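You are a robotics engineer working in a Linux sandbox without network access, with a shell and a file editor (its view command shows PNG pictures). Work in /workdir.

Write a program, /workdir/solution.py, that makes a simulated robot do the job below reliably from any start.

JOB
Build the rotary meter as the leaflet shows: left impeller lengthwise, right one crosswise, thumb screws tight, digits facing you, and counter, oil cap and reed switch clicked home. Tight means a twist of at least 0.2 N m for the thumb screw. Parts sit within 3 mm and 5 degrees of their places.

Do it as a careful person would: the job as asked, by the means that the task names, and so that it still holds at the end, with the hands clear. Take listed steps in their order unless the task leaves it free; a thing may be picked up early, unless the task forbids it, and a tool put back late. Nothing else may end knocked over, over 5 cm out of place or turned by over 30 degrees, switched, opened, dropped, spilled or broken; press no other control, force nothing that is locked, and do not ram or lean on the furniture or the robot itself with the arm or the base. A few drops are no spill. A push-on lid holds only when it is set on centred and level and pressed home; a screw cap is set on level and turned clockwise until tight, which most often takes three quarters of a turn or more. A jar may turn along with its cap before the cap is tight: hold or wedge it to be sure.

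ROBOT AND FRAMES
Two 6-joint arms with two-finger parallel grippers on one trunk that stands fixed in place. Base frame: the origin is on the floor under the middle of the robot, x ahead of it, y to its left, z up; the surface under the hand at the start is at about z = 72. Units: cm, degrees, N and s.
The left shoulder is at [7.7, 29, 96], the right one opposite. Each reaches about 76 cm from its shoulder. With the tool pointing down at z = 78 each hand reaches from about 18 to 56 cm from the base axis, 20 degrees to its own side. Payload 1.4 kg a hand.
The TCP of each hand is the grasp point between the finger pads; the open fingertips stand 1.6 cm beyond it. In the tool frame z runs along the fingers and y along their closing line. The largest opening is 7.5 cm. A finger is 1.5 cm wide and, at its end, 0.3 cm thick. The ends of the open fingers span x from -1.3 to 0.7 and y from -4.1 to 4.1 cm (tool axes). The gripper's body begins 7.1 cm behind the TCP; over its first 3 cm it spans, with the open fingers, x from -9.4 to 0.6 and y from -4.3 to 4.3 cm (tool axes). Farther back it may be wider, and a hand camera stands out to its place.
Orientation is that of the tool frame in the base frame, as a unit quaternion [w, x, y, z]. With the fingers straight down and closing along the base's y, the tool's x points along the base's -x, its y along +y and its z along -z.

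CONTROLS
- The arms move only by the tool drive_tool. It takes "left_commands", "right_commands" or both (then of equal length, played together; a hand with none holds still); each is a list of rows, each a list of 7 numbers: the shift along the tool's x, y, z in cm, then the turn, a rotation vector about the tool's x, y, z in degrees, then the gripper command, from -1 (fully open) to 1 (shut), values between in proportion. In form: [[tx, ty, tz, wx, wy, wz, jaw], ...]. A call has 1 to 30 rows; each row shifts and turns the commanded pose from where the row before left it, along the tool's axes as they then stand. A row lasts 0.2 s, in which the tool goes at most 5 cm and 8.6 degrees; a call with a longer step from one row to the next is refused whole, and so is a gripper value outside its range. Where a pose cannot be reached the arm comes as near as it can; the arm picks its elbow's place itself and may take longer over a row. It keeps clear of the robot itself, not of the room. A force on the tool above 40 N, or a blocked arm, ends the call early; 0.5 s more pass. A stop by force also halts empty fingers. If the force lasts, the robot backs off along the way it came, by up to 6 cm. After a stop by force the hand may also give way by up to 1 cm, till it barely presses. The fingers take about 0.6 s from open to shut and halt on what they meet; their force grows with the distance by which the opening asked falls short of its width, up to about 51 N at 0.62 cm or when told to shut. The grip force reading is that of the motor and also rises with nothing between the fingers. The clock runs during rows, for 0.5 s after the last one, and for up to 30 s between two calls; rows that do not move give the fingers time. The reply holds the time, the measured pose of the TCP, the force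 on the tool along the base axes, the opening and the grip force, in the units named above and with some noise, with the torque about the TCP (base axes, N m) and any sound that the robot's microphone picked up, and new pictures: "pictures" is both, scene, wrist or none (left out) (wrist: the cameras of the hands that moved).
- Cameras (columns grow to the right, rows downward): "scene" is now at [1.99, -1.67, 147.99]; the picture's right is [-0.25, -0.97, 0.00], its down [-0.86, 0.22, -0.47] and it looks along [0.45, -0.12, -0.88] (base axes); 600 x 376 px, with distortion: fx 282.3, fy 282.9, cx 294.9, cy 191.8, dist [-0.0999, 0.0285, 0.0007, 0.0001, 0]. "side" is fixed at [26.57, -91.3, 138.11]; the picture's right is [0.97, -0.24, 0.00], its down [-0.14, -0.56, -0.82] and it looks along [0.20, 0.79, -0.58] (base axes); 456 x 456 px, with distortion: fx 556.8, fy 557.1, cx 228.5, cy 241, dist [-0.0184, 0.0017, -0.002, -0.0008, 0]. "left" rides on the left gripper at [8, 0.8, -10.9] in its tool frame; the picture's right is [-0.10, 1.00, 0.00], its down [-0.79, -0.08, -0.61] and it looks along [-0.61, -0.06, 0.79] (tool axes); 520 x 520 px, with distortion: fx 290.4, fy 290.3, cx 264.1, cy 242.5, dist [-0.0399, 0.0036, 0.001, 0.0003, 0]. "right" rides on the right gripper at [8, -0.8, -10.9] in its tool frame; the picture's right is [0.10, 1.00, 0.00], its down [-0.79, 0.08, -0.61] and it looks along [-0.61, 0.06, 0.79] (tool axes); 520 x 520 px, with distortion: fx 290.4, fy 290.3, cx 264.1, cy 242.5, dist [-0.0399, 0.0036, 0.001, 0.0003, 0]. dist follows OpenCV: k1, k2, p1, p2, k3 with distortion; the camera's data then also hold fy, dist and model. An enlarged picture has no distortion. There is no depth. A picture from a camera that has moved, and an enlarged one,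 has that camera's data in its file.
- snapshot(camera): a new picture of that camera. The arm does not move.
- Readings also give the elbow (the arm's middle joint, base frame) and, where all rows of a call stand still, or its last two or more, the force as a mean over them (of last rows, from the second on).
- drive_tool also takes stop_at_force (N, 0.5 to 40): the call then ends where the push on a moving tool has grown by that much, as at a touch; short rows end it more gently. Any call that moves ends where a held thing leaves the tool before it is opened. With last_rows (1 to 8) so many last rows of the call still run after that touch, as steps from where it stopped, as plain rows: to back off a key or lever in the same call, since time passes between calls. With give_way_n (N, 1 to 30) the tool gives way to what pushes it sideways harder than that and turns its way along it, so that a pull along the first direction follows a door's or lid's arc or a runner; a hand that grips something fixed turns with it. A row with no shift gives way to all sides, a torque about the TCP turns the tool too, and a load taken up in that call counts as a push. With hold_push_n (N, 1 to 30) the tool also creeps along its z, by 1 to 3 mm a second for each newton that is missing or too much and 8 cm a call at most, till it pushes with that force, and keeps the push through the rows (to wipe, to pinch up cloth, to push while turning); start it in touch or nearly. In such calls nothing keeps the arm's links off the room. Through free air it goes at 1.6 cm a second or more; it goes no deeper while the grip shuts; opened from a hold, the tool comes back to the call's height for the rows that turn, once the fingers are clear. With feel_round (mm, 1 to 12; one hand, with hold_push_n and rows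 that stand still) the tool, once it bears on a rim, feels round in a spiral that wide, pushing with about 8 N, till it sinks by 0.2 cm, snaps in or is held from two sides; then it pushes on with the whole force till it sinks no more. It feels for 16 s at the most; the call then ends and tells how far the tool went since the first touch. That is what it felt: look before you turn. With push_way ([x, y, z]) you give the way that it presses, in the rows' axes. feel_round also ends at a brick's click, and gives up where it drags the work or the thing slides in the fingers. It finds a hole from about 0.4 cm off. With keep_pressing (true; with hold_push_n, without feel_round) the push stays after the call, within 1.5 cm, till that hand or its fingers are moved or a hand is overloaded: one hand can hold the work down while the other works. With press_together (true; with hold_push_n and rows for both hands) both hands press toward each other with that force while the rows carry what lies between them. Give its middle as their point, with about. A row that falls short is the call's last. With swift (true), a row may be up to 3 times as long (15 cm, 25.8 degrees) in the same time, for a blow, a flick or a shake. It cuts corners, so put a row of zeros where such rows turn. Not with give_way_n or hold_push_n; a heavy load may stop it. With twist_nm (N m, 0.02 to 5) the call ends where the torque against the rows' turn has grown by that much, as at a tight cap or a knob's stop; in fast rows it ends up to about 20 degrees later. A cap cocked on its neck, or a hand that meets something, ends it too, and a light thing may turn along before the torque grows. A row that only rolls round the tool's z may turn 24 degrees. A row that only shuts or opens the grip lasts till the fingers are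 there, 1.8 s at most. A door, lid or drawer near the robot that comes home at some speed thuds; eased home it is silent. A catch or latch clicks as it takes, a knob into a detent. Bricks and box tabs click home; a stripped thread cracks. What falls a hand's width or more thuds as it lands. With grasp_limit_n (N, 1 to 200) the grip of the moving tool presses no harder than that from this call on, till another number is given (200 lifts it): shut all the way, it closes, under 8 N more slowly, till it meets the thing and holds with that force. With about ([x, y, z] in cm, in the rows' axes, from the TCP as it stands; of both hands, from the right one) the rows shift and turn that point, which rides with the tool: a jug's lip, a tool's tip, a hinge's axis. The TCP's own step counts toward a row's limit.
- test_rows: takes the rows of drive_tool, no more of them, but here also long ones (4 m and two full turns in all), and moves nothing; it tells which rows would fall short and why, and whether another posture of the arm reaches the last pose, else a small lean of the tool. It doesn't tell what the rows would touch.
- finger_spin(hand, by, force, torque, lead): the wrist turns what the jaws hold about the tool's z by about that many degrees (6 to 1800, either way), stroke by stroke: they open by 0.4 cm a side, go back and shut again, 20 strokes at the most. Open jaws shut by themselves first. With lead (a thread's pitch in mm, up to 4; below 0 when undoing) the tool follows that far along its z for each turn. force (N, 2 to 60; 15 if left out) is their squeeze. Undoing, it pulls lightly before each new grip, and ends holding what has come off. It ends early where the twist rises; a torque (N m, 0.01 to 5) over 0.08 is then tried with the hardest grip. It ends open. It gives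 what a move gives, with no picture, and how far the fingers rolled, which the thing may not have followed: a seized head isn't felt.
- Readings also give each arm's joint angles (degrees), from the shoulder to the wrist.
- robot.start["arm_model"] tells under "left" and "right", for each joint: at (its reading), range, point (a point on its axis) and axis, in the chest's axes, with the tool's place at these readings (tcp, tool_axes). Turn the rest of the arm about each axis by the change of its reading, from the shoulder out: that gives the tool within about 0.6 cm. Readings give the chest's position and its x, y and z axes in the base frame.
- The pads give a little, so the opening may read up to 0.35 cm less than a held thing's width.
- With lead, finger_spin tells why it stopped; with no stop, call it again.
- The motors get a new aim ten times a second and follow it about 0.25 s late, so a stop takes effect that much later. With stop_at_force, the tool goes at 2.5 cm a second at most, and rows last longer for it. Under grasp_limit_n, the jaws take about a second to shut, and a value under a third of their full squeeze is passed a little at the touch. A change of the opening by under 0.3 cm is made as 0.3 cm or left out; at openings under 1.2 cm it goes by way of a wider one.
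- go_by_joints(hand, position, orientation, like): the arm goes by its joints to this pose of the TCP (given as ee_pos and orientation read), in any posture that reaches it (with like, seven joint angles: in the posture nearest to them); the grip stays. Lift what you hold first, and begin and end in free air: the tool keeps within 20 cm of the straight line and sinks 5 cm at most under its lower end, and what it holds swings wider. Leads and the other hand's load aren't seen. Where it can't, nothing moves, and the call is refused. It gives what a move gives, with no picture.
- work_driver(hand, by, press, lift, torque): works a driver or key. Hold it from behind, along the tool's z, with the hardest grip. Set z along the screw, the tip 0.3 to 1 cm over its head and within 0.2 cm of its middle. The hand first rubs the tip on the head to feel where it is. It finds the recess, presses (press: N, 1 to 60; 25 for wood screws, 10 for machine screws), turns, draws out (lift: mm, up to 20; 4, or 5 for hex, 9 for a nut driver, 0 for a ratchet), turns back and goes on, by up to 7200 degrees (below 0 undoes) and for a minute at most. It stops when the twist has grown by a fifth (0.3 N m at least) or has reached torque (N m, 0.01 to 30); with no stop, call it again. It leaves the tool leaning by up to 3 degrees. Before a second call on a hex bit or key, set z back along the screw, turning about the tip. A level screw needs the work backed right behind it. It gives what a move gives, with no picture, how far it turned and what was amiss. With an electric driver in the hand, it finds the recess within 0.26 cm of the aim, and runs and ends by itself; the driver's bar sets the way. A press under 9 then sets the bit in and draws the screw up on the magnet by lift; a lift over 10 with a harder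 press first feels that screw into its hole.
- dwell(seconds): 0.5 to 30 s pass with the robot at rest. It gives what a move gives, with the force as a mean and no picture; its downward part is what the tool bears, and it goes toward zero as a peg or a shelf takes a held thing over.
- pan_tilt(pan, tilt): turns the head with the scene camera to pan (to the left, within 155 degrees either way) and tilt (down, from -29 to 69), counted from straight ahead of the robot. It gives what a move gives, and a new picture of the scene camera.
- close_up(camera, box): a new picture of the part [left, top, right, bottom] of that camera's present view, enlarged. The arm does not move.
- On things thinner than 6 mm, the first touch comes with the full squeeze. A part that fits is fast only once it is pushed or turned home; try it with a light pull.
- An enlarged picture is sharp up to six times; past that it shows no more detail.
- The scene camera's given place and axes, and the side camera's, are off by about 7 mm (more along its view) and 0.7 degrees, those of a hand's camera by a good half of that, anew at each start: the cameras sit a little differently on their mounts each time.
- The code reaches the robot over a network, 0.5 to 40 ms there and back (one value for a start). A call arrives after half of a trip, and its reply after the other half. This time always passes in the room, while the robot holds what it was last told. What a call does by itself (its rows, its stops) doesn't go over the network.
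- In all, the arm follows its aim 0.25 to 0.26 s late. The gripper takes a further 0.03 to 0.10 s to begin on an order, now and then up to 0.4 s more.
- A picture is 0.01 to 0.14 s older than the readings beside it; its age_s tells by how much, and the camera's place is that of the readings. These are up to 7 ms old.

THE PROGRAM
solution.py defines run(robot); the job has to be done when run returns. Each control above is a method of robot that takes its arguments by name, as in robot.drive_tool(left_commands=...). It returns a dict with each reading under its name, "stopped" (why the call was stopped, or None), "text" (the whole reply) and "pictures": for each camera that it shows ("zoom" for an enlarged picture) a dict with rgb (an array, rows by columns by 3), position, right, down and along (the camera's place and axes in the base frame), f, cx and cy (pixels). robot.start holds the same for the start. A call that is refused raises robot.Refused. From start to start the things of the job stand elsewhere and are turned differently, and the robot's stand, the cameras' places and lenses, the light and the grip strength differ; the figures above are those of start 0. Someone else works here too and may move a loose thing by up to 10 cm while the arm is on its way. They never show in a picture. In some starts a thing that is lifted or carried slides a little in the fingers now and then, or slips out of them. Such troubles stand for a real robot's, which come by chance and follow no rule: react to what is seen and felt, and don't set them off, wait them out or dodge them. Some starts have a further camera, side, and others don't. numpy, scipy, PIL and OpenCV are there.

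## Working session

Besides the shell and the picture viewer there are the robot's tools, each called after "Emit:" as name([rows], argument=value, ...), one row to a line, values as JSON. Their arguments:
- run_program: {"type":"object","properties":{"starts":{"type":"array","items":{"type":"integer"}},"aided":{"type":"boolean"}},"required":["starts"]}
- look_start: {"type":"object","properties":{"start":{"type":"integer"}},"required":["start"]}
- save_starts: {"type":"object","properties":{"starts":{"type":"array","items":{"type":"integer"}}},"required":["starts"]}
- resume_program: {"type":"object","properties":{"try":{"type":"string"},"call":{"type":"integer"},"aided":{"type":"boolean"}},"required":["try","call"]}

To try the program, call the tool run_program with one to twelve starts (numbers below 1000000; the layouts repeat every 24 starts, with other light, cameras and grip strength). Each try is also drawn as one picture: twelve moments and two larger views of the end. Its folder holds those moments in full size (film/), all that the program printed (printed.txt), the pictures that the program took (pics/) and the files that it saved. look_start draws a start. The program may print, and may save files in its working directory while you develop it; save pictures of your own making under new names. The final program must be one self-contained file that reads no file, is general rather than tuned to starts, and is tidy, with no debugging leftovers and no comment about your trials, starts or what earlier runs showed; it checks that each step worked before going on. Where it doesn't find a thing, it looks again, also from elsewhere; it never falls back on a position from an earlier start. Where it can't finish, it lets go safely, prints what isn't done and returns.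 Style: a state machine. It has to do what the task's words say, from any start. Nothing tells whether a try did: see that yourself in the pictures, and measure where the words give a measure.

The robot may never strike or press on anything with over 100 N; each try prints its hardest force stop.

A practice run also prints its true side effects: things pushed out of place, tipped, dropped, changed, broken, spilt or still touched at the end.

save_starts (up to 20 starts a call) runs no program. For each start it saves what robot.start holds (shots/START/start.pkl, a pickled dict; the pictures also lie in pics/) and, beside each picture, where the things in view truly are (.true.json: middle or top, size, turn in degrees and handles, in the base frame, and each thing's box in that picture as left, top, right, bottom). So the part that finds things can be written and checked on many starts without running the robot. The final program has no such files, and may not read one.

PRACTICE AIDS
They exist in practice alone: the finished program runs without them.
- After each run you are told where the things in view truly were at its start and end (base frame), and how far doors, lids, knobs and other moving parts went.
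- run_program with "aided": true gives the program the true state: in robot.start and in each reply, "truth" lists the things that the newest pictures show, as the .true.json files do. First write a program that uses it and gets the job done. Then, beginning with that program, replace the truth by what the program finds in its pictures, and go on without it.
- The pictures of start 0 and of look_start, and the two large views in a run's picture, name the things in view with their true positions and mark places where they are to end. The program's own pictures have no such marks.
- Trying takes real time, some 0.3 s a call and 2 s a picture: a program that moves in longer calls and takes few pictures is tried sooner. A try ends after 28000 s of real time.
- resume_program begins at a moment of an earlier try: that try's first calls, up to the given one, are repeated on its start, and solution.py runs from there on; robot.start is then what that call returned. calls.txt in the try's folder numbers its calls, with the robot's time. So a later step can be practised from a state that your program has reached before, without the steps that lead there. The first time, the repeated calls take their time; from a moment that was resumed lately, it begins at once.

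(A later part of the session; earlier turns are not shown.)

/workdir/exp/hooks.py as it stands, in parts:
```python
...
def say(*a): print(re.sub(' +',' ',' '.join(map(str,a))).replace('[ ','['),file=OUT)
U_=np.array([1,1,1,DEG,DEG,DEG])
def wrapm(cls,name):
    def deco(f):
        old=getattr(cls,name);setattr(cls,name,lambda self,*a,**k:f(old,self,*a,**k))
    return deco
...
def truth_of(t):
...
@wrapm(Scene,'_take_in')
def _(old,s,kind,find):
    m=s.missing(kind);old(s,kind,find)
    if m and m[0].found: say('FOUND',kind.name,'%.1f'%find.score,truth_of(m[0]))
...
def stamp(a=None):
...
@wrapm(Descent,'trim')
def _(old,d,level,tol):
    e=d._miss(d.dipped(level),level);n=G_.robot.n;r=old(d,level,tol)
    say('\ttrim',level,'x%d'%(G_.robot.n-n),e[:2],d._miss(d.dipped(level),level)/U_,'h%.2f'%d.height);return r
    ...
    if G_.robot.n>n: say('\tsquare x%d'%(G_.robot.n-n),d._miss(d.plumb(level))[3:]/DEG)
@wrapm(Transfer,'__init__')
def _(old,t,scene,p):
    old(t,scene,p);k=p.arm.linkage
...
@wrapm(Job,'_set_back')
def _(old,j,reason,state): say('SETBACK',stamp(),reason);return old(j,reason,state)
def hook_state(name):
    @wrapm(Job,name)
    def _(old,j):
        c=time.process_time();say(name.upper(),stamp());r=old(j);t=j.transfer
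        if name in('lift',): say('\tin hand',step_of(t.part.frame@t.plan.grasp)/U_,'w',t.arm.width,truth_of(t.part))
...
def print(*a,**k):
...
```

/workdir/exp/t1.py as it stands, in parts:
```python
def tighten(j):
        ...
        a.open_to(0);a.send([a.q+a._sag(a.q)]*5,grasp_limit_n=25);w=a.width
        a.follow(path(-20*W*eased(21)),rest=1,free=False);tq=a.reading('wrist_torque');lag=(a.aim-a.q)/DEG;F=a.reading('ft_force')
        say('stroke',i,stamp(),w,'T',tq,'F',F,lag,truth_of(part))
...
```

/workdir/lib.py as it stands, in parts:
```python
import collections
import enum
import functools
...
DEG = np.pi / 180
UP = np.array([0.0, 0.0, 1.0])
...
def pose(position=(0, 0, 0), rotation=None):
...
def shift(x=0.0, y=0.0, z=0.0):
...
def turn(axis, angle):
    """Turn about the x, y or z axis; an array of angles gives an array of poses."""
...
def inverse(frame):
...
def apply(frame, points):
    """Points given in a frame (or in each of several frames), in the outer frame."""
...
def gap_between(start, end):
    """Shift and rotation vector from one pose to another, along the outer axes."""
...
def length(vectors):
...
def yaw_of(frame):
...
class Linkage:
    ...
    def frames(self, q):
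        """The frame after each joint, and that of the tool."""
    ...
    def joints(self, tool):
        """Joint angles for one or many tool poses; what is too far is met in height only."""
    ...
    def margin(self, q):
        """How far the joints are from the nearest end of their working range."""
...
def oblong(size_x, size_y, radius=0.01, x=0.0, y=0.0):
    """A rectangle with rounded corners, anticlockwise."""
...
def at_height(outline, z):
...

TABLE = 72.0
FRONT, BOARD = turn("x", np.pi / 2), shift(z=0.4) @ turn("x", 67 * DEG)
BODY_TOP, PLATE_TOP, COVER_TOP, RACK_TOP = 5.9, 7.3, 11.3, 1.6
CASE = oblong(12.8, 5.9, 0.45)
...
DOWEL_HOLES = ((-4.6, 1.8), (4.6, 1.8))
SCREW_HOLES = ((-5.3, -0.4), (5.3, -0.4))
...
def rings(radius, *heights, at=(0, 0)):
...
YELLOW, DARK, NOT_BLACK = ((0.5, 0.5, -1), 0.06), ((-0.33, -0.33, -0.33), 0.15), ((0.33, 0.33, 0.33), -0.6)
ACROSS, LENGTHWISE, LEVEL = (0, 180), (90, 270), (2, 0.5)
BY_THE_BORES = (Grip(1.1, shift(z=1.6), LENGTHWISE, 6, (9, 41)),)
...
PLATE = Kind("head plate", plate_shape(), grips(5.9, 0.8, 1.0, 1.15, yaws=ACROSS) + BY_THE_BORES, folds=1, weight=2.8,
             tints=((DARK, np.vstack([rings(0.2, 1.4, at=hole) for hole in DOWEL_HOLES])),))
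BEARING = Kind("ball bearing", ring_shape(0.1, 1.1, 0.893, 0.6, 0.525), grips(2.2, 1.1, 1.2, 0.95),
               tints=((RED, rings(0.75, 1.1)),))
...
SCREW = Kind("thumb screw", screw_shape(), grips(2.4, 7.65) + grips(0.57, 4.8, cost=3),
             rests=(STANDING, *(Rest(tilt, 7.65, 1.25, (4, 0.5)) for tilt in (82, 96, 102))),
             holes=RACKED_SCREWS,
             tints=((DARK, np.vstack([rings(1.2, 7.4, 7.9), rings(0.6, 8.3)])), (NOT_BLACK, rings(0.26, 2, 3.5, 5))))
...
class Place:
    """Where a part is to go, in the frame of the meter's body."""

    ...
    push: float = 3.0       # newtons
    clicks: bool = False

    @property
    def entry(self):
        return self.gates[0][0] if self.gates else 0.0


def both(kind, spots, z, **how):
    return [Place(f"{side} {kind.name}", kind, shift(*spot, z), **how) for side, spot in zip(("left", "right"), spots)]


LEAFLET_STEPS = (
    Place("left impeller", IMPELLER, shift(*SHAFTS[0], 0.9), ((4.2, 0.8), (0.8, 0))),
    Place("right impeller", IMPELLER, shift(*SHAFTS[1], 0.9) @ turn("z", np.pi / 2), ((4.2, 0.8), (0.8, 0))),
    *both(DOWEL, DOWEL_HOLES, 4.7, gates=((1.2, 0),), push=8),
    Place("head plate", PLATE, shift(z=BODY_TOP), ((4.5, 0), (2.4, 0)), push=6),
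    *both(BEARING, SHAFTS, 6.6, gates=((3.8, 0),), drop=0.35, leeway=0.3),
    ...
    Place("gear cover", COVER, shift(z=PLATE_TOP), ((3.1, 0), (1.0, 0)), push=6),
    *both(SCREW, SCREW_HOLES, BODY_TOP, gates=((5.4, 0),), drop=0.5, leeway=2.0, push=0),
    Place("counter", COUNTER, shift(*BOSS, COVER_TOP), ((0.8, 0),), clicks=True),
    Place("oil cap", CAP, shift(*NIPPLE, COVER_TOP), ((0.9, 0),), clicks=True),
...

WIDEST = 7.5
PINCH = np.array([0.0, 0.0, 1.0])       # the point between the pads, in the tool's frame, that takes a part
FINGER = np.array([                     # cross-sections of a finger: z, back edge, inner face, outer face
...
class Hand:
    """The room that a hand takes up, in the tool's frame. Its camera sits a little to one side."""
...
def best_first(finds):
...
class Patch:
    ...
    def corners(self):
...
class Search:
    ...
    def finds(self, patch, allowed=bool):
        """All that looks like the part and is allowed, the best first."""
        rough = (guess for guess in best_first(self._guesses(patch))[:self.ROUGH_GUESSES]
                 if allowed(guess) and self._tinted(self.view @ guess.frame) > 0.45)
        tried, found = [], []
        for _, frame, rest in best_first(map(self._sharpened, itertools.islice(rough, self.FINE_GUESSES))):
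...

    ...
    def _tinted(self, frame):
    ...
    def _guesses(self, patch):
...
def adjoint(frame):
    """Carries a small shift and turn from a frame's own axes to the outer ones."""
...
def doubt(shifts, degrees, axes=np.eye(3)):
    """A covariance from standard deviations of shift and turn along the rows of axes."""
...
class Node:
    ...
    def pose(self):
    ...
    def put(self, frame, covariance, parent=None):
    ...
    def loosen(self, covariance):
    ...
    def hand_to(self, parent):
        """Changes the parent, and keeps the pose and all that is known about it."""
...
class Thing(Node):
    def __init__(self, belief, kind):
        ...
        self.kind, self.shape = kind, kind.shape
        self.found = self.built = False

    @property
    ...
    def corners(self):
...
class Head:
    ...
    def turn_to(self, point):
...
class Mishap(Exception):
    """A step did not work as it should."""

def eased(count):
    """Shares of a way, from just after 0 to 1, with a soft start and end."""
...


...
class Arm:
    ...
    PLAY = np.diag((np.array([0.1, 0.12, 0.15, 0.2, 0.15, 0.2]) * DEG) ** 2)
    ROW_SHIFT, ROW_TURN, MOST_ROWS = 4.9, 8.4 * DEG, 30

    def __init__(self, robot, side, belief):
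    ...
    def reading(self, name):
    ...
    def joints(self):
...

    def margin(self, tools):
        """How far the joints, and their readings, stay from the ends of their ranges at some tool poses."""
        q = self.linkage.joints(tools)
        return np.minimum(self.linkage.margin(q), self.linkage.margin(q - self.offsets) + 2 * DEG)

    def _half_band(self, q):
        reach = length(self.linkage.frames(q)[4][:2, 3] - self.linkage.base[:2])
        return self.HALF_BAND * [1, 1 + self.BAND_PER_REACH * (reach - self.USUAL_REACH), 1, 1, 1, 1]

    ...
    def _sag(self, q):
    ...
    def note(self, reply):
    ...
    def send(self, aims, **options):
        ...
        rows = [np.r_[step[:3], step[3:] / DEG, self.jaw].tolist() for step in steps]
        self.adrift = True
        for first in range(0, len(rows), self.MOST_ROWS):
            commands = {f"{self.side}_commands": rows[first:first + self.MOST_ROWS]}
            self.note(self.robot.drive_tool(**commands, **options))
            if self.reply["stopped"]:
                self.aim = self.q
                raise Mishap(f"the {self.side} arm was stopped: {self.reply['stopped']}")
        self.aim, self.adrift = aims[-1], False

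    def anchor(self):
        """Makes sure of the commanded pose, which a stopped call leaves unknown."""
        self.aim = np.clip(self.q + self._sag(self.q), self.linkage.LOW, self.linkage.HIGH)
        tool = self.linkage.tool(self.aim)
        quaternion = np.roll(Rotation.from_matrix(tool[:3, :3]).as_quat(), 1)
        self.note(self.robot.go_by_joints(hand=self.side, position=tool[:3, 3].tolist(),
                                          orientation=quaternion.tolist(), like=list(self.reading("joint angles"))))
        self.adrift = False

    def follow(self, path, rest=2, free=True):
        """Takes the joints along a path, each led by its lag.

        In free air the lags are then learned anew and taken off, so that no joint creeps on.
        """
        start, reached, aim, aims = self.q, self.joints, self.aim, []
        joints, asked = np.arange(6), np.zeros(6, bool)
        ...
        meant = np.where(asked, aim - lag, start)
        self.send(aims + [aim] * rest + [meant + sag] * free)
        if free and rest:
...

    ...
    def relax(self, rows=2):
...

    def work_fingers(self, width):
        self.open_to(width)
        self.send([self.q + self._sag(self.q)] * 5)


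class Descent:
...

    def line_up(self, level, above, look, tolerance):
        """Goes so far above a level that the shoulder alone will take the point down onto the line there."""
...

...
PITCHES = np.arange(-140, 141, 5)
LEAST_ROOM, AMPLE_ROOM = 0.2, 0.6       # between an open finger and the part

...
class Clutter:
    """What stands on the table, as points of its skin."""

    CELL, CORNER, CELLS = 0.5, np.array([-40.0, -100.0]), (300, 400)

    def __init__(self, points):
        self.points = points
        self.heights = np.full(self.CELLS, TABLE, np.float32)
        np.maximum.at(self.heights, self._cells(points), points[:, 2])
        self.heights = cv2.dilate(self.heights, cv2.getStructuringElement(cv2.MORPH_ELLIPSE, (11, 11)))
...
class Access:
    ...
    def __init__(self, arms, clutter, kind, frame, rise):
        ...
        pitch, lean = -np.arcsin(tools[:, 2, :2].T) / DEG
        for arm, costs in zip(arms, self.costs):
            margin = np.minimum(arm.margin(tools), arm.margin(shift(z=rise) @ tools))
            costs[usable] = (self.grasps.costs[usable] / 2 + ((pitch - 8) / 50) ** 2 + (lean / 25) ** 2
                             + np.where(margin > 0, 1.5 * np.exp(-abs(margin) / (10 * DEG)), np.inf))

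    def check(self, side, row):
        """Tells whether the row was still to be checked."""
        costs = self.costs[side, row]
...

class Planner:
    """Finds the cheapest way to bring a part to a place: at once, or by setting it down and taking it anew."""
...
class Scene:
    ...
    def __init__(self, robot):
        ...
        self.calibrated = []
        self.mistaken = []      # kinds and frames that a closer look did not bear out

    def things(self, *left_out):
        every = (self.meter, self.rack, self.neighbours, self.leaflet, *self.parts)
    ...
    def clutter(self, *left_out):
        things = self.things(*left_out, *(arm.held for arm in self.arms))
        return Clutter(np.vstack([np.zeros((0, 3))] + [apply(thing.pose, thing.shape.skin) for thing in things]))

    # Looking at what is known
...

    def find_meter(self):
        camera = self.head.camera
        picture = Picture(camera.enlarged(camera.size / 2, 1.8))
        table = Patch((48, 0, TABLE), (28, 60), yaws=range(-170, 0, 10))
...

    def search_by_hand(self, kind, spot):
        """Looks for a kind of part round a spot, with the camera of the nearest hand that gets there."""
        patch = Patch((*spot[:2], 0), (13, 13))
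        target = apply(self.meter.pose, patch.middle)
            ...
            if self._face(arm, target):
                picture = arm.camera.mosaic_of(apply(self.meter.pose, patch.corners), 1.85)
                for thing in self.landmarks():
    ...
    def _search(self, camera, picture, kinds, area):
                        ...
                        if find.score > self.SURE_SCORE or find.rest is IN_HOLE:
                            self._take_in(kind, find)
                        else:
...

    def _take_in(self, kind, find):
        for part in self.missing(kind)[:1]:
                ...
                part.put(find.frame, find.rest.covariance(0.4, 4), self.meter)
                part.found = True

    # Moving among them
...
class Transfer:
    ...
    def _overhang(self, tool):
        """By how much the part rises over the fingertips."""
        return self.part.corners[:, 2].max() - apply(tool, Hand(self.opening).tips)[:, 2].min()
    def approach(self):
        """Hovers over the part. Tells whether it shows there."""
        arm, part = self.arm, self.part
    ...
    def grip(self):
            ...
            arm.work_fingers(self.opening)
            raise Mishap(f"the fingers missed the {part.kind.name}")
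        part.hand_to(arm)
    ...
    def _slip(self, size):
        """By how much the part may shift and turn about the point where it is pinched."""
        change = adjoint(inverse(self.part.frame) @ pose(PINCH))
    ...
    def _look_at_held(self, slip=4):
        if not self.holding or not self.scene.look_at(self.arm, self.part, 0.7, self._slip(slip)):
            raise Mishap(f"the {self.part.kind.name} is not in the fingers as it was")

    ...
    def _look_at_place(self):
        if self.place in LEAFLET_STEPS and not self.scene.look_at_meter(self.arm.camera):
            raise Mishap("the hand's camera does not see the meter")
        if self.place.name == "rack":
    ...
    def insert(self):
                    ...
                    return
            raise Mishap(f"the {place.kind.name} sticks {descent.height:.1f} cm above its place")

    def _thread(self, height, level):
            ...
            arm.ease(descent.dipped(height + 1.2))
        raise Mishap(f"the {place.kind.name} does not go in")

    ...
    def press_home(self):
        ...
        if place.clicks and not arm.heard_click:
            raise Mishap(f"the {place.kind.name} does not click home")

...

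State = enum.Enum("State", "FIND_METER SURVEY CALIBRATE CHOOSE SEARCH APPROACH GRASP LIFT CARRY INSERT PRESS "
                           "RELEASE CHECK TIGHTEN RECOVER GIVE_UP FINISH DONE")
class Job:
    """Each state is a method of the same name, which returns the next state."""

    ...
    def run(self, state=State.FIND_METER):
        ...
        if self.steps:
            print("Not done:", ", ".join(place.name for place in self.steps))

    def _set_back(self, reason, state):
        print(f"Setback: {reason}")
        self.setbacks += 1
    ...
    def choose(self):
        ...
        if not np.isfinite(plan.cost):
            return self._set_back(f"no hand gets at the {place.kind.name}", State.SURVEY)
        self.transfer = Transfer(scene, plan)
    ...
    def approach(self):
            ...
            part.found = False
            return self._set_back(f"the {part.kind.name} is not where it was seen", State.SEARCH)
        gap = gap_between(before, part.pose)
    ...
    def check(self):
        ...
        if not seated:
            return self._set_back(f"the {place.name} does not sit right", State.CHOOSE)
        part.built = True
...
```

View /tmp/m.png

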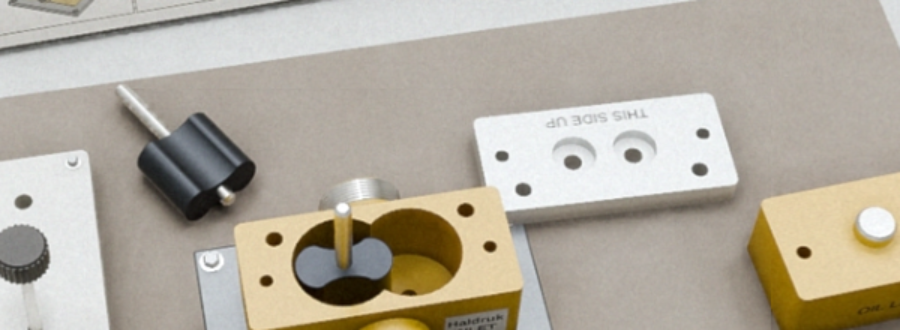

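```bash
cd /workdir && cat > ed.py <<'E'
def sub(path,*pairs):
    s=open('/workdir/'+path).read()
    for a,b in zip(pairs[::2],pairs[1::2]):
        if isinstance(a,tuple):
            i=s.index(a[0]);j=s.index(a[1],i) if a[1] else len(s);s=s[:i]+b+s[j:]
        else:
            assert s.count(a)==1,(path,s.count(a),a);s=s.replace(a,b)
    open('/workdir/'+path,'w').write(s)
E
cat > q.py <<'E'
from ed import sub
sub('src/g_arm.py',
'''    ROW_SHIFT, ROW_TURN, MOST_ROWS = 4.9, 8.4 * DEG, 30
''','''    ROW_SHIFT, ROW_TURN, MOST_ROWS = 4.9, 8.4 * DEG, 30
''',
('    def margin(self, tools):','    def _half_band'),'''    def margin(self, tools):
        """How far the joints can turn, from some tool poses, till they end or the camera meets the robot's deck."""
        q = self.linkage.joints(tools)
        camera = apply(self.linkage.tool(q - self.offsets), Hand(0, self.linkage.mirror).camera[None, :3, 3])
        room = length(np.maximum(camera[:, 0, ::2] - (DECK_FRONT, DECK_TOP), 0)) - 3.5
        return np.min([self.linkage.margin(q), self.linkage.margin(q - self.offsets) + 2 * DEG, room / 10], 0)

''',
('        self.adrift = True\n        for first','    def follow'),'''        for first in range(0, len(rows), self.MOST_ROWS):
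            commands = {f"{self.side}_commands": rows[first:first + self.MOST_ROWS]}
            self.note(self.robot.drive_tool(**commands, **options))
            if self.reply["stopped"] or "out of reach" in self.reply["text"]:
                self.aim, self.adrift = self.q, "pose is now the measured one" not in self.reply["text"]
                raise Stopped(f"the {self.side} arm was stopped: {self.reply['stopped'] or 'out of reach'}")
        self.aim = aims[-1]

    def anchor(self):
        """Makes sure of the commanded pose; where that is refused, a little farther out and up."""
        for away in (0, 2, 5):
            tool = shift(away, 0, away) @ self.linkage.tool(self.q + self._sag(self.q))
            aim = np.clip(self.linkage.joints(tool), self.linkage.LOW, self.linkage.HIGH)
            tool = self.linkage.tool(aim)
            quaternion = np.roll(Rotation.from_matrix(tool[:3, :3]).as_quat(), 1).tolist()
            with contextlib.suppress(self.robot.Refused):
                self.note(self.robot.go_by_joints(hand=self.side, position=tool[:3, 3].tolist(), orientation=quaternion,
                                                  like=list(self.reading("joint angles"))))
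                self.aim, self.adrift = aim, False
                return
        raise Mishap(f"the {self.side} arm does not follow")

''',
'def follow(self, path, rest=2, free=True):','def follow(self, path, rest=2, free=True, **options):',
'[meant + sag] * free)','[meant + sag] * free, **options)',
'''def eased(count):''','''class Stopped(Mishap):
    """A move ended early."""


def eased(count):''',
'''    def work_fingers(self, width):
        self.open_to(width)
        self.send([self.q + self._sag(self.q)] * 5)''','''    def work_fingers(self, width, **options):
        self.open_to(width)
        self.send([self.q + self._sag(self.q)] * 5, **options)''',
('    def line_up(self',None),'''    def line_up(self, level, above, look, tolerance, *via):
        """Goes so far above a level that the shoulder alone will take the point down onto the line there."""
        start = self._solve(self.plumb(level), level + above, [1])
        self.arm.ease(*via, start)
        if not 0.2 * above < self.height - level < above + 0.5:
            self.arm.ease(start)
        for count in range(3):
            look()
            if not self.trim(level, tolerance * (1 + 0.3 * count), 5 - count):
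                break

    def trim(self, level, tolerance, tries):
        """Corrects the lining up by the wrist. Tells whether that was needed."""
        for count in range(tries):
            wanted, now = self.plumb(level), self.arm.joints
            if length(self._miss(self.dipped(level), level)[:3]) < tolerance and abs(wanted[5] - now[5]) < 0.6 * DEG:
                return count > 0
            wanted[1] = now[1]
            self.arm.follow([wanted])
        return True


''')
sub('src/d_parts.py',
'TABLE = 72.0\n','TABLE = 72.0\nDECK_FRONT, DECK_TOP = 15.7, 85.2       # the slab on which the robot\'s arms stand\n',
'''    clicks: bool = False
''','''    clicks: bool = False
    thread: float = 0.0     # so far it is screwed down to here, from where an earlier step has set it
''',
'''    *both(SCREW, SCREW_HOLES, BODY_TOP, gates=((5.4, 0),), drop=0.5, leeway=2.0, push=0),
''','''    *both(SCREW, SCREW_HOLES, 5.6, gates=((5.7, 0),), drop=0.4, leeway=2.0, push=0),
    *both(SCREW, SCREW_HOLES, 5.0, "tight ", thread=0.6),
''',
('def both(','LEAFLET_STEPS = ('),'''def both(kind, spots, z, prefix="", **how):
    return [Place(f"{prefix}{side} {kind.name}", kind, shift(*spot, z), **how)
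            for side, spot in zip(("left", "right"), spots)]


''',
'tints=((DARK, np.vstack([rings(0.2, 1.4, at=hole) for hole in DOWEL_HOLES])),))','''tints=((DARK, np.vstack([rings(0.2, 1.4, at=hole) for hole in DOWEL_HOLES])),
                    (NOT_YELLOW, at_height(oblong(7, 4.6), 1.4))))''',
'ACROSS, LENGTHWISE, LEVEL','NOT_YELLOW = ((-0.5, -0.5, 1), -0.16)\nACROSS, LENGTHWISE, LEVEL')
sub('src/e_picture.py',
('        rough = (guess for guess','        tried, found'),'''        rough = filter(allowed, best_first(self._guesses(patch))[:self.ROUGH_GUESSES])
        rough = (guess for rank, guess in enumerate(rough) if rank < 25 or self._tinted(self.view @ guess.frame) > 0.45)
''')
sub('src/h_plan.py',
'LEAST_ROOM, AMPLE_ROOM = 0.2, 0.6 ','LEAST_ROOM, AMPLE_ROOM = 0.2, 1.2 ',
'''    """What stands on the table, as points of its skin."""
''','''    """What stands on the table, as points of its skin; shunned are tool poses at which something has failed."""
''',
'''    def __init__(self, points):
        self.points = points
        self.heights = np.full(self.CELLS, TABLE, np.float32)
''','''    def __init__(self, points, shunned=()):
        self.points, self.shunned = points, shunned
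        self.heights = np.full(self.CELLS, TABLE, np.float32)
        self.heights[:int((DECK_FRONT + 1 - self.CORNER[0]) / self.CELL)] = DECK_TOP + 1
''',
'''        for arm, costs in zip(arms, self.costs):
''','''        awkward = self.grasps.costs[usable] / 2 + ((pitch - 8) / 50) ** 2 + (lean / 25) ** 2
        for tool in clutter.shunned:
            awkward += np.exp(-(((tools - tool) * (3, 3, 3, 0.3)) ** 2).sum((1, 2)))
        for arm, costs in zip(arms, self.costs):
''',
('            costs[usable] = (self.grasps.costs','\n    def check'),'''            costs[usable] = awkward + np.where(margin > 0, 1.5 * np.exp(-abs(margin) / (10 * DEG)), np.inf)
''',
'''class Planner:''','''def plan_strokes(arms, clutter, meter, screw, place):
    """The hold at which each stroke on a screw begins, and the angle that the hand can turn from there."""
    access = Access(arms, clutter, screw.kind, meter @ place.frame, 2.5)
    columns = range(3, 13)
    while True:
        totals = np.array([sum(np.roll(access.costs, k, 2) for k in range(count + 1)) / (count + 1) + 30 / count
                           for count in columns])
        widest, side, row, first = np.unravel_index(totals.argmin(), totals.shape)
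        if not access.check(side, row):
            break
    spin = turn("z", yaw_of(inverse(meter) @ screw.pose))
    grasp = inverse(spin) @ access.grasps.frames[row, first]
    plan = Plan(totals.min(), arms[side], screw, grasp, access.grasps.widths[row], place, spin)
    return plan, YAWS[columns[widest]] * DEG


class Planner:''')
sub('src/i_scene.py',
'''        self.mistaken = []      # kinds and frames that a closer look did not bear out
''','''        self.mistaken = []      # kinds and frames that a closer look did not bear out
        self.shunned = []       # tool poses at which something has failed
''',
'''        return Clutter(np.vstack([np.zeros((0, 3))] + [apply(thing.pose, thing.shape.skin) for thing in things]))
''','''        skins = [apply(thing.pose, thing.shape.skin) for thing in things]
        return Clutter(np.vstack([np.zeros((0, 3)), *skins]), self.shunned)
''',
'''    def find_meter(self):
        camera = self.head.camera
''','''    def forget(self, part):
        part.found = False
        self.mistaken.append((part.kind, part.frame))

    def find_meter(self):
        for aside in (None, 0, -35, 35):
            if aside is not None:
                self.head.turn_to(np.array([50, aside, TABLE]))
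            if self._spot_meter():
                return True
        return False

    def _spot_meter(self):
        camera = self.head.camera
''',
'''                part.found = True
''','''                part.found, part.doubtful = True, find.rest.lying and camera is self.head.camera
''','def _take_in(self, kind, find):','def _take_in(self, camera, kind, find):',
'''                            self._take_in(kind, find)''','''                            self._take_in(camera, kind, find)''',
'''            self._take_in(kind, find)''','''            self._take_in(camera, kind, find)''')
sub('src/f_belief.py','self.found = self.built = False','self.found = self.built = False\n        self.doubtful = False       # it lies flat, and has been seen from afar only')
sub('src/a_geom.py','import enum','import contextlib\nimport enum')
sub('exp/hooks.py','def _(old,s,kind,find):\n    m=s.missing(kind);old(s,kind,find)','def _(old,s,cam,kind,find):\n    m=s.missing(kind);old(s,cam,kind,find)',
'def _(old,d,level,tol):','def _(old,d,level,tol,tries):','r=old(d,level,tol)','r=old(d,level,tol,tries)',"say('\\ttrim',level,","say('\\ttrim %.1f'%level,",
'def _(old,t,scene,p):','def _(old,t,scene,p):')
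E
./py q.py; sed -n 1,25p src/a_geom.py
cat > src/j_transfer.py <<'E'
# ---------------------------------------------------------------------------
# One hand at work on one part
# ---------------------------------------------------------------------------

class Handling:
    """Gets the fingers round a part and off it again, and sees whether it sits at its place."""

    def __init__(self, scene, plan):
        self.scene, self.plan = scene, plan
        self.arm, self.part, self.place = plan.arm, plan.part, plan.place
        self.opening = WIDEST

    @property
    def holding(self):
        return abs(self.arm.width - self.plan.width) < 0.45 and self.arm.width > 0.15

    @property
    def seat(self):
        return self.scene.meter.pose @ self.place.frame @ self.plan.spin

    def _tool_at_part(self):
        return off_the_table(self.part.pose @ self.plan.grasp, Hand(self.opening))

    def _descent(self, goal, point):
        exact = self.part.kind.folds or abs(self.plan.grasp[2, 2]) < 0.8
        return Descent(self.arm, goal, point, roll=bool(exact))

    def _overhang(self, tool):
        """By how much the part rises over the fingertips."""
        return self.part.corners[:, 2].max() - apply(tool, Hand(self.opening).tips)[:, 2].min()

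    def _look_at_part(self, margin=0.8, slack=0.25):
        turned = self.part.pose[:3, :3]
        return self.scene.look_at(self.arm, self.part, margin, doubt((slack, slack, 0.05), (1, 1, 13 * slack), turned))

    def _insist_on_part(self):
        if not self._look_at_part():
            raise Mishap(f"the {self.part.kind.name} is no longer where it was")

    def _look_at_place(self):
        if self.place in LEAFLET_STEPS and not self.scene.look_at_meter(self.arm.camera):
            raise Mishap("the hand's camera does not see the meter")
        if self.place.name == "rack":
            self.scene.look_at(self.arm, self.scene.rack)

    def approach(self):
        """Hovers over the part. Tells whether it shows there."""
        arm, part = self.arm, self.part
        self.scene.make_way_for(arm)
        self.opening = self.scene.clutter(part).opening(part.pose @ self.plan.grasp, self.plan.width)
        arm.open_to(self.plan.width + 2 * AMPLE_ROOM)
        descent = self._descent(self._tool_at_part, PINCH)
        self.scene.travel(arm, descent.ideal(self._overhang(self._tool_at_part()) + 2.2))
        return self._look_at_part(1.8, 0.6)

    def surround(self):
        """Lowers the open fingers to both sides of the part; with little room, they line up over its top first."""
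        descent, top = self._descent(self._tool_at_part, PINCH), self._overhang(self._tool_at_part())
        room, via = (self.opening - self.plan.width) / 2, []
        self.arm.open_to(self.opening)
        descent.square(top + 1.7, 0, 1.5)
        if room < 0.9 * AMPLE_ROOM:
            descent.line_up(top, 0.7, self._insist_on_part, 0.07 + 0.25 * room)
            via = [descent.dipped(top - 0.2)]
        descent.line_up(0, min(0.5, 0.1 + room), self._insist_on_part, 0.1, *(via or [descent.plumb(top + 0.3)]))
        for _ in range(3):
            if descent.height > 0.13:
                self.arm.ease(descent.dipped(0))
        if descent.height > 0.35:
            raise Mishap(f"the fingers do not get down to the {self.part.kind.name}")

    def rise(self, height, point=PINCH, pace=0.9):
        start = self.arm.pose
        self.arm.ease(self._descent(lambda: start, point).plumb(height), pace=pace)

    def withdraw(self):
        self.rise(max(self._overhang(self.arm.pose), 0) + 1.2)

    def gap_to_seat(self):
        """Looks for the part at its place, and at the gates over it. Gives its shift and turn from there."""
        scene, part = self.scene, self.part
        self._look_at_place()
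        for height in (0, *(height for height, _ in self.place.gates[::-1])):
            part.put(shift(z=height) @ self.place.frame @ self.plan.spin, doubt((0.05, 0.05, 0.15), (1.5, 1.5, 3)),
                     scene.meter)
            if scene.look_at(self.arm, part, 1.2, doubt((0.15, 0.15, 0.6), (3, 3, 6))):
                return gap_between(self.seat, part.pose)
        return None

    def is_seated(self, gap):
        turned = abs(gap[5]) if self.part.kind.folds else 0
        high = 0.25 if self.place.drop or self.place.thread else 0.38
        return length(gap[:2]) < 0.27 and gap[2] < high and length(gap[3:5]) < 4.5 * DEG and turned < 4 * DEG


class Transfer(Handling):
    """Takes a part and sets it at a place."""

    HOPS = ((0, 0), (0, 0), (0.17, 0), (-0.17, 0), (0, 0.17), (0, -0.17))     # where to try when a part won't go in

    def __init__(self, scene, plan):
        super().__init__(scene, plan)
        self.hop = (0, 0)
        self.origin = None      # the tool's pose where it took the part
        self.lifts = 0

    def _tool_at_place(self):
        return shift(*self.hop) @ self.seat @ inverse(self.part.frame)

    def _setting(self, level=0.0):
        return self._descent(self._tool_at_place, apply(self.part.frame, level * UP))

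    def _slip(self, size):
        """By how much the part may shift and turn about the point where it is pinched."""
        change = adjoint(inverse(self.part.frame) @ pose(PINCH))
        return size ** 2 * change @ doubt((0.06, 0.06, 0.06), (1.5, 2, 2)) @ change.T

    def _look_at_held(self):
        looks = (self.scene.look_at(self.arm, self.part, 0.25 * size, self._slip(size)) for size in (3, 8))
        if not self.holding or not any(looks):
            raise Mishap(f"the {self.part.kind.name} is not in the fingers as it was")

    def _look_at_both(self):
        self._look_at_held()
        self._look_at_place()

    def grip(self):
        arm, part = self.arm, self.part
        arm.work_fingers(0)
        if not self.holding:
            raise Mishap(f"the fingers missed the {part.kind.name}")
        part.hand_to(arm)
        part.built, arm.held, self.origin = False, part, arm.pose
        part.frame[1, 3] -= apply(part.frame @ self.plan.grasp, PINCH)[1]
        part.loosen(self._slip(1))

    def lift(self):
        self.lifts += 1
        self.rise(2.5, self.part.frame[:3, 3], 0.6)
        self._look_at_held()

    def carry(self):
        place = self.place
        self.hop = (0, 0)
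        self.scene.travel(self.arm, self._setting().ideal(place.clear + 2, place.entry / 2))
        self.part.loosen(self._slip(0.3))
        self._look_at_both()

    def insert(self):
        place, arm = self.place, self.arm
        self._setting().square(place.clear + 1.6, 0.6 * place.entry, 1.0)
        for height, level in place.gates:
            self._thread(height, level)
        descent = self._setting()
        if not place.clicks:
            for _ in range(3):
                if descent.height > place.drop + 0.15:
                    arm.ease(descent.plumb(place.drop or -0.2), pace=0.45, free=False)
                if place.push and descent.height > place.drop + place.leeway:
                    arm.press(place.push, descent.point, 2)
                if descent.height < place.drop + place.leeway:
                    return
            raise Mishap(f"the {place.kind.name} sticks {descent.height:.1f} cm above its place")

    def _thread(self, height, level):
        """Gets a level of the part through the gate at a height. Past the first gate it can't be swung aside."""
        place, arm = self.place, self.arm
        for self.hop in self.HOPS:
            descent = self._setting(level)
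            if height == place.entry:
                descent.line_up(height, 0.7, self._look_at_both, 0.07)
            else:
                arm.ease(descent.plumb(height + 0.5), pace=0.6)
                self._look_at_both()
                descent.trim(descent.height, 0.08, 3)
            arm.heard_click = False
            first = descent.dipped(height) if height == place.entry else descent.plumb(height)
            arm.ease(first, descent.plumb(height - 0.8), free=False)
            if descent.height > height - 0.3:
                arm.press(3 if place.push else 1.5, descent.point, 2 if place.push else 0)
            if descent.height < height - 0.3:
                return
            arm.ease(descent.plumb(height + 1.0))
        raise Mishap(f"the {place.kind.name} does not go in")

    def press_home(self):
        place, arm, descent = self.place, self.arm, self._setting()
        for force in (10, 15, 22, 30) if place.clicks else (place.push,):
            if force and not place.drop and not (place.clicks and arm.heard_click):
                arm.press(force, descent.point)
        arm.relax()
        if place.clicks and not arm.heard_click:
            raise Mishap(f"the {place.kind.name} does not click home")

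    def disown(self):
        self.part.hand_to(self.scene.meter)
        self.arm.held = None

    def release(self):
        self.opening = max(self.scene.clutter().opening(self.arm.pose, self.plan.width), 1.5)
        self.disown()
        self.arm.work_fingers(self.opening)
        self.withdraw()

    def put_back(self):
        descent = self._descent(lambda: self.origin, PINCH)
        self.scene.travel(self.arm, descent.ideal(3))
        self.arm.ease(descent.plumb(0), pace=0.45, free=False)
        self.release()

    def tamp(self):
        """Presses a ring down its shaft, with a fingertip on each side of the shaft."""
        part, arm = self.part, self.arm
        tips = Hand(0).tips.mean(0)
        tool = pose(2 * part.shape.middle, self.plan.grasp[:3, :3]) @ pose(-tips)
        descent = self._descent(lambda: part.pose @ tool, tips)
        descent.line_up(0.3, 0.5, self._insist_on_part, 0.1)
        arm.work_fingers(1.3)
        arm.ease(descent.plumb(-0.4), pace=0.45, free=False)
        arm.press(7, tips, 1)
        arm.work_fingers(self.opening)
        self.withdraw()


class Tightening(Handling):
    """Turns a thumb screw down, stroke by stroke. The grip is limited, so that the fingers slip before it strips."""

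    PITCH, GRIP, TIGHT = 0.1, 38, 0.3       # cm, N, N m

    def __init__(self, scene, plan, sweep):
        super().__init__(scene, plan)
        self.sweep = sweep

    def _stroke(self, height, shares, opening, **options):
        tools = shift(z=height) @ self.seat @ turn("z", -self.sweep * shares) @ self.plan.grasp
        self.arm.open_to(opening)
        path = timed(self.arm.linkage, np.vstack([self.arm.joints, self.arm.linkage.joints(tools)]), 17)
        self.arm.follow([self.arm.joints] * 2 + list(path), rest=1, free=False, **options)

    def _turn(self, height):
        """One stroke clockwise. Gives the twist that is read at its end."""
        try:
            self._stroke(height, np.linspace(0, 1, 20)[1:], 0, grasp_limit_n=self.GRIP, twist_nm=self.TIGHT)
        except Stopped:
            if not re.search("twist|torque", self.arm.reply["stopped"] or ""):
                raise
            return np.inf
        if not self.holding:
            raise Mishap("the fingers have slipped off the thumb screw")
        return self.arm.reading("wrist_torque")[2]

    def turn_down(self):
        """Tells whether the twist has risen as it does at a tight screw."""
        sinks = self.PITCH * self.sweep / (2 * np.pi)
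        start = np.clip(gap_between(self.seat, self.part.pose)[2], 0, self.place.thread)
        twists = []
        for height in np.maximum(np.arange(start, -0.4, -sinks), 0):
            twists.append(self._turn(height))
            if twists[-1] > np.median([0.1] + twists[:-1]) + 0.8 * self.TIGHT:
                return True
            self._stroke(height, np.linspace(1, 0, 20)[1:], self.plan.width + 1.6)
        return False

    def release(self):
        self.arm.work_fingers(self.opening, grasp_limit_n=UNLIMITED_GRIP)
        self.withdraw()


E
cat > src/k_job.py <<'E'
# ---------------------------------------------------------------------------
# The job, as a state machine
# ---------------------------------------------------------------------------

State = enum.Enum("State", "FIND_METER SURVEY CALIBRATE CHOOSE SEARCH APPROACH GRASP LIFT CARRY INSERT PRESS "
                           "TIGHTEN RELEASE CHECK TAMP RECOVER PUT_BACK GIVE_UP FINISH DONE")


class Job:
    """Each state is a method of the same name, which returns the next state."""

    MOST_SETBACKS = 8       # for each step of the leaflet

    def __init__(self, robot):
        self.robot, self.scene = robot, Scene(robot)
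        self.steps = list(LEAFLET_STEPS)
        self.setbacks = 0
        self.work = None

    def run(self, state=State.FIND_METER):
        after_mishap = {State.GIVE_UP: State.FINISH, State.FINISH: State.DONE}
        while state is not State.DONE:
            try:
                state = getattr(self, state.name.lower())()
            except (Mishap, self.robot.Refused) as mishap:
                state = after_mishap.get(state) or self._set_back(mishap, State.RECOVER)
        if self.steps:
            print("Not done:", ", ".join(place.name for place in self.steps))

    def _set_back(self, reason, state, weight=1.0):
        print(f"Setback: {reason}")
        self.setbacks += weight
        return state if self.setbacks < self.MOST_SETBACKS else State.GIVE_UP

    def find_meter(self):
        for arm in self.scene.arms:
            self.scene.park(arm)
            arm.anchor()
        return State.SURVEY if self.scene.find_meter() else State.GIVE_UP

    def survey(self):
        self.scene.survey()
        return State.CALIBRATE

    def calibrate(self):
        for arm in self.scene.arms:
            self.scene.calibrate(arm)
        return State.CHOOSE

    def choose(self):
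        scene, place, meter = self.scene, self.steps[0], self.scene.meter.pose
        parts = [part for part in scene.things() if part.kind is place.kind and part.built == bool(place.thread)]
        self.work = None
        if not parts:
            return State.SEARCH
        if place.thread:
            screw = min(parts, key=lambda part: length((part.frame - place.frame)[:3, 3]))
            work = Tightening(scene, *plan_strokes(scene.arms, scene.clutter(screw), meter, screw, place))
        else:
            for part in parts:
                if part.doubtful:
                    scene.look_again(part)
            work = Transfer(scene, cheapest([Planner(scene.arms, scene.clutter(part), meter, part).plan(place)
                                             for part in parts]))
        if not np.isfinite(work.plan.cost):
            return self._set_back(f"no hand gets at the {place.kind.name}", State.SURVEY, 4)
        self.work = work
        return State.APPROACH

    def search(self):
        kind = self.steps[0].kind
        self.work = None
        if self.scene.seek(kind):
            return State.CHOOSE
        return self._set_back(f"a {kind.name} is not to be seen", State.CHOOSE, 4)

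    def approach(self):
        part = self.work.part
        before = part.pose
        if not self.work.approach():
            if part.built:
                raise Mishap(f"the {part.kind.name} does not show")
            self.scene.forget(part)
            return self._set_back(f"the {part.kind.name} is not where it was seen", State.SEARCH)
        gap = gap_between(before, part.pose)
        if length(gap[:3]) > 0.8 or length(gap[3:6 if part.kind.folds else 5]) > 8 * DEG:
            return self._set_back(f"the {part.kind.name} lies a little differently", State.CHOOSE, 0.3)
        return State.GRASP

    def grasp(self):
        self.work.surround()
        if self.work.place.thread:
            return State.TIGHTEN
        self.work.grip()
        return State.LIFT

    def lift(self):
        self.work.lift()
        return State.CARRY

    def carry(self):
        self.work.carry()
        return State.INSERT

    def insert(self):
        self.work.insert()
        return State.PRESS

    def press(self):
        self.work.press_home()
        return State.RELEASE

    def tighten(self):
        if not self.work.turn_down():
            raise Mishap("the thumb screw does not get tight")
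        return State.RELEASE

    def release(self):
        self.work.release()
        return State.CHECK

    def check(self):
        work, place, part = self.work, self.work.place, self.work.part
        gap = work.gap_to_seat()
        if gap is None:
            part.found = part.built
            return self._set_back(f"the {part.kind.name} is not where it was let go", State.SEARCH)
        if place is not self.steps[0]:
            return self._set_back(f"the {part.kind.name} has to be taken anew", State.CHOOSE, 0.5)
        if not work.is_seated(gap):
            tamps = part.kind is BEARING and length(gap[:2]) < 0.3 and gap[2] < 1.3 and self.setbacks % 3 < 2
            return self._set_back(f"the {place.name} does not sit right", State.TAMP if tamps else State.CHOOSE)
        part.built = True
        self.steps.pop(0)
        self.setbacks = 0
        self.scene.shunned.clear()
        return State.CHOOSE if self.steps else State.FINISH

    def tamp(self):
        self.work.tamp()
        return State.CHECK

    def recover(self):
        scene, work = self.scene, self.work
        for arm in scene.arms:
            if arm.adrift:
                arm.anchor()
        if not work:
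            return State.CALIBRATE if scene.meter.found else State.FIND_METER
        scene.shunned.append(work.arm.pose)
        if not work.arm.held:
            work.arm.work_fingers(work.opening, grasp_limit_n=UNLIMITED_GRIP)
            work.withdraw()
            return State.CHOOSE
        if work.holding:
            return State.LIFT if work.lifts < 2 else State.PUT_BACK
        work.disown()
        if length((work.part.pose - work.seat)[:2, 3]) > 1.5:
            return State.SURVEY
        work.arm.work_fingers(work.opening)
        work.withdraw()
        return State.CHECK

    def put_back(self):
        self.work.put_back()
        return State.CHOOSE

    def give_up(self):
        if self.work and self.work.arm.held:
            self.work.rise(2.5)
            self.work.put_back()
        elif self.work:
            self.work.arm.work_fingers(self.work.opening)
        return State.FINISH

    def finish(self):
        for arm in self.scene.arms:
            self.scene.park(arm)
        return State.DONE


def run(robot):
    Job(robot).run()
E
cat > q.py <<'E'
from ed import sub
sub('src/d_parts.py',"""        return self.gates[0][0] if self.gates else 0.0
""","""        return self.gates[0][0] if self.gates else 0.0

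    @property
    def clear(self):
        \"\"\"So far above its place the part's foot is level with the first gate.\"\"\"
        return sum(self.gates[0]) if self.gates else 0.0
""",'WIDEST = 7.5\n','WIDEST, UNLIMITED_GRIP = 7.5, 200\n')
sub('src/i_scene.py','''    def search_by_hand(self''','''    def seek(self, kind):
        """Looks for the missing parts of a kind: where they were, from the head, and then all over by hand."""
        for part in self.missing(kind):
            self.search_by_hand(kind, apply(part.frame, kind.shape.middle))
        if self.missing(kind):
            self.survey()
        for spot in itertools.product((0, -23, 23), (11, -11)):
            if self.missing(kind):
                self.search_by_hand(kind, spot)
        return not self.missing(kind)

    def look_again(self, part):
        """Finds a part anew from near by; where that fails, it is taken to lie as it was seen."""
        part.found = False
        self.search_by_hand(part.kind, apply(part.frame, part.shape.middle), 3)
        part.found, part.doubtful = True, False

    def search_by_hand(self''','def search_by_hand(self, kind, spot):','def search_by_hand(self, kind, spot, reach=13):','(13, 13))','(reach, reach))',
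'apply(self.meter.pose, patch.corners), 1.85)','apply(self.meter.pose, patch.corners), 1.85)')
sub('exp/hooks.py',"@wrapm(Transfer,'__init__')","@wrapm(Handling,'__init__')",'t=j.transfer','t=j.work',"def _(old,j,reason,state): say('SETBACK',stamp(),reason);return old(j,reason,state)","def _(old,j,reason,state,w=1): say('SETBACK',stamp(),reason);return old(j,reason,state,w)",
"def hook_state","""@wrapm(Tightening,'_turn')
def _(old,t,h):
    r=old(t,h);say('\\tstroke',stamp(),'%.0f h%.2f'%(t.sweep/DEG,h),r,t.arm.width,t.arm.reading('grasp_force'),t.arm.reading('ft_force'),truth_of(t.part).split('bel')[0]);return r
def hook_state""")
E
./py q.py; python3 build.py devlog.py exp/simple.py exp/hooks.py exp/ck.py; python3 -m pyflakes lib.py 2>&1 | head; cat plan.py
```

```text
import collections
import contextlib
import enum
import functools
import itertools
import re
from dataclasses import dataclass

import cv2
import numpy as np
from scipy.linalg import block_diag
from scipy.ndimage import maximum_filter1d
from scipy.spatial import ConvexHull, KDTree
from scipy.spatial.transform import Rotation

DEG = np.pi / 180
UP = np.array([0.0, 0.0, 1.0])


# ---------------------------------------------------------------------------
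# Poses: 4 x 4 matrices, lengths in cm, angles in radians
# ---------------------------------------------------------------------------

def pose(position=(0, 0, 0), rotation=None):
    result = np.eye(4)
python3.13: No module named pyflakes
from dev import *
import os
class FA:
    def __init__(s,st,h): s.linkage=Linkage(st,h);s.side=h;s.offsets=np.zeros(6)
    margin=Arm.margin
class FT:
    def __init__(s,k,T): s.kind=k;s.shape=k.shape;s.pose=T;s.built=False
def layout(s):
    fn=f'/workdir/lay/lay{s}.pkl'
    if s>11:
        d=glob.glob(f'runs/01[56]_start{s}')[0];return (*pickle.load(open(glob.glob(d+'/lay*.pkl')[0],'rb')),load(d)[0][3])
    if not os.path.exists(fn):
        p=surveyed(s);known=[(BODY,np.eye(4)),(RACK,np.eye(4)),(NEIGHBOURS,np.eye(4))]
        known.append((LEAFLET,Search(p,p.T,FIGURE).finds(Patch((12,20,0),(16,10),(STANDING,),range(-10,11,10)))[0].frame))
        for t in p.truth:
            if t['name'] not in KIND: continue
            k=KIND[t['name']];c=apply(inverse(p.B),t['centre'])
            if t['tilt']<10: f=inverse(p.B)@pose([*t['centre'][:2],t['foot_top_z'][0]])@turn('z',t['yaw']*DEG)
            else: f=Search(p,p.T,k).finds(Patch((*c[:2],0),(1,1),k.rests),lambda f:abs(tilt_of(f.frame)/DEG-t['tilt'])<10)[0].frame
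            known.append((k,f))
        pickle.dump((p.B,[(k.name,f) for k,f in known],load(p.dir)[0][3]),open(fn,'wb'));surveyed.cache_clear()
    return pickle.load(open(fn,'rb'))
def check(s,B,known,st):
    arms=[FA(st,h) for h in('left','right')];T=[FT(KIND[n],B@f) for n,f in known];out=[];t0=time.time()
    for pl in LEAFLET_STEPS:
        for i in range(3):
            P=[Planner(arms,Clutter(np.vstack([apply(o.pose,o.shape.skin) for o in T if o is not t])),B,t).plan(pl) for t in T if t.kind is pl.kind and not t.built]
            p=min(P,key=lambda p:p.cost)
            tool=B@p.place.frame@p.spin@p.grasp
            out.append('%s %s%.1f p%d/%d%s'%(pl.kind.name.split()[-1][:3],p.arm.side[0].upper(),p.cost,180-tilt_of(p.part.pose@p.grasp)/DEG,180-tilt_of(tool)/DEG,'' if p.place is pl else ' ->'+p.place.name))
            p.part.pose=B@p.place.frame
            if p.place is pl: p.part.built=True;break
    print(s,'%.0fs'%(time.time()-t0),'|'.join(out),flush=True)
if __name__=='__main__':
    for s in map(int,sys.argv[1:]): check(s,*layout(s))
```

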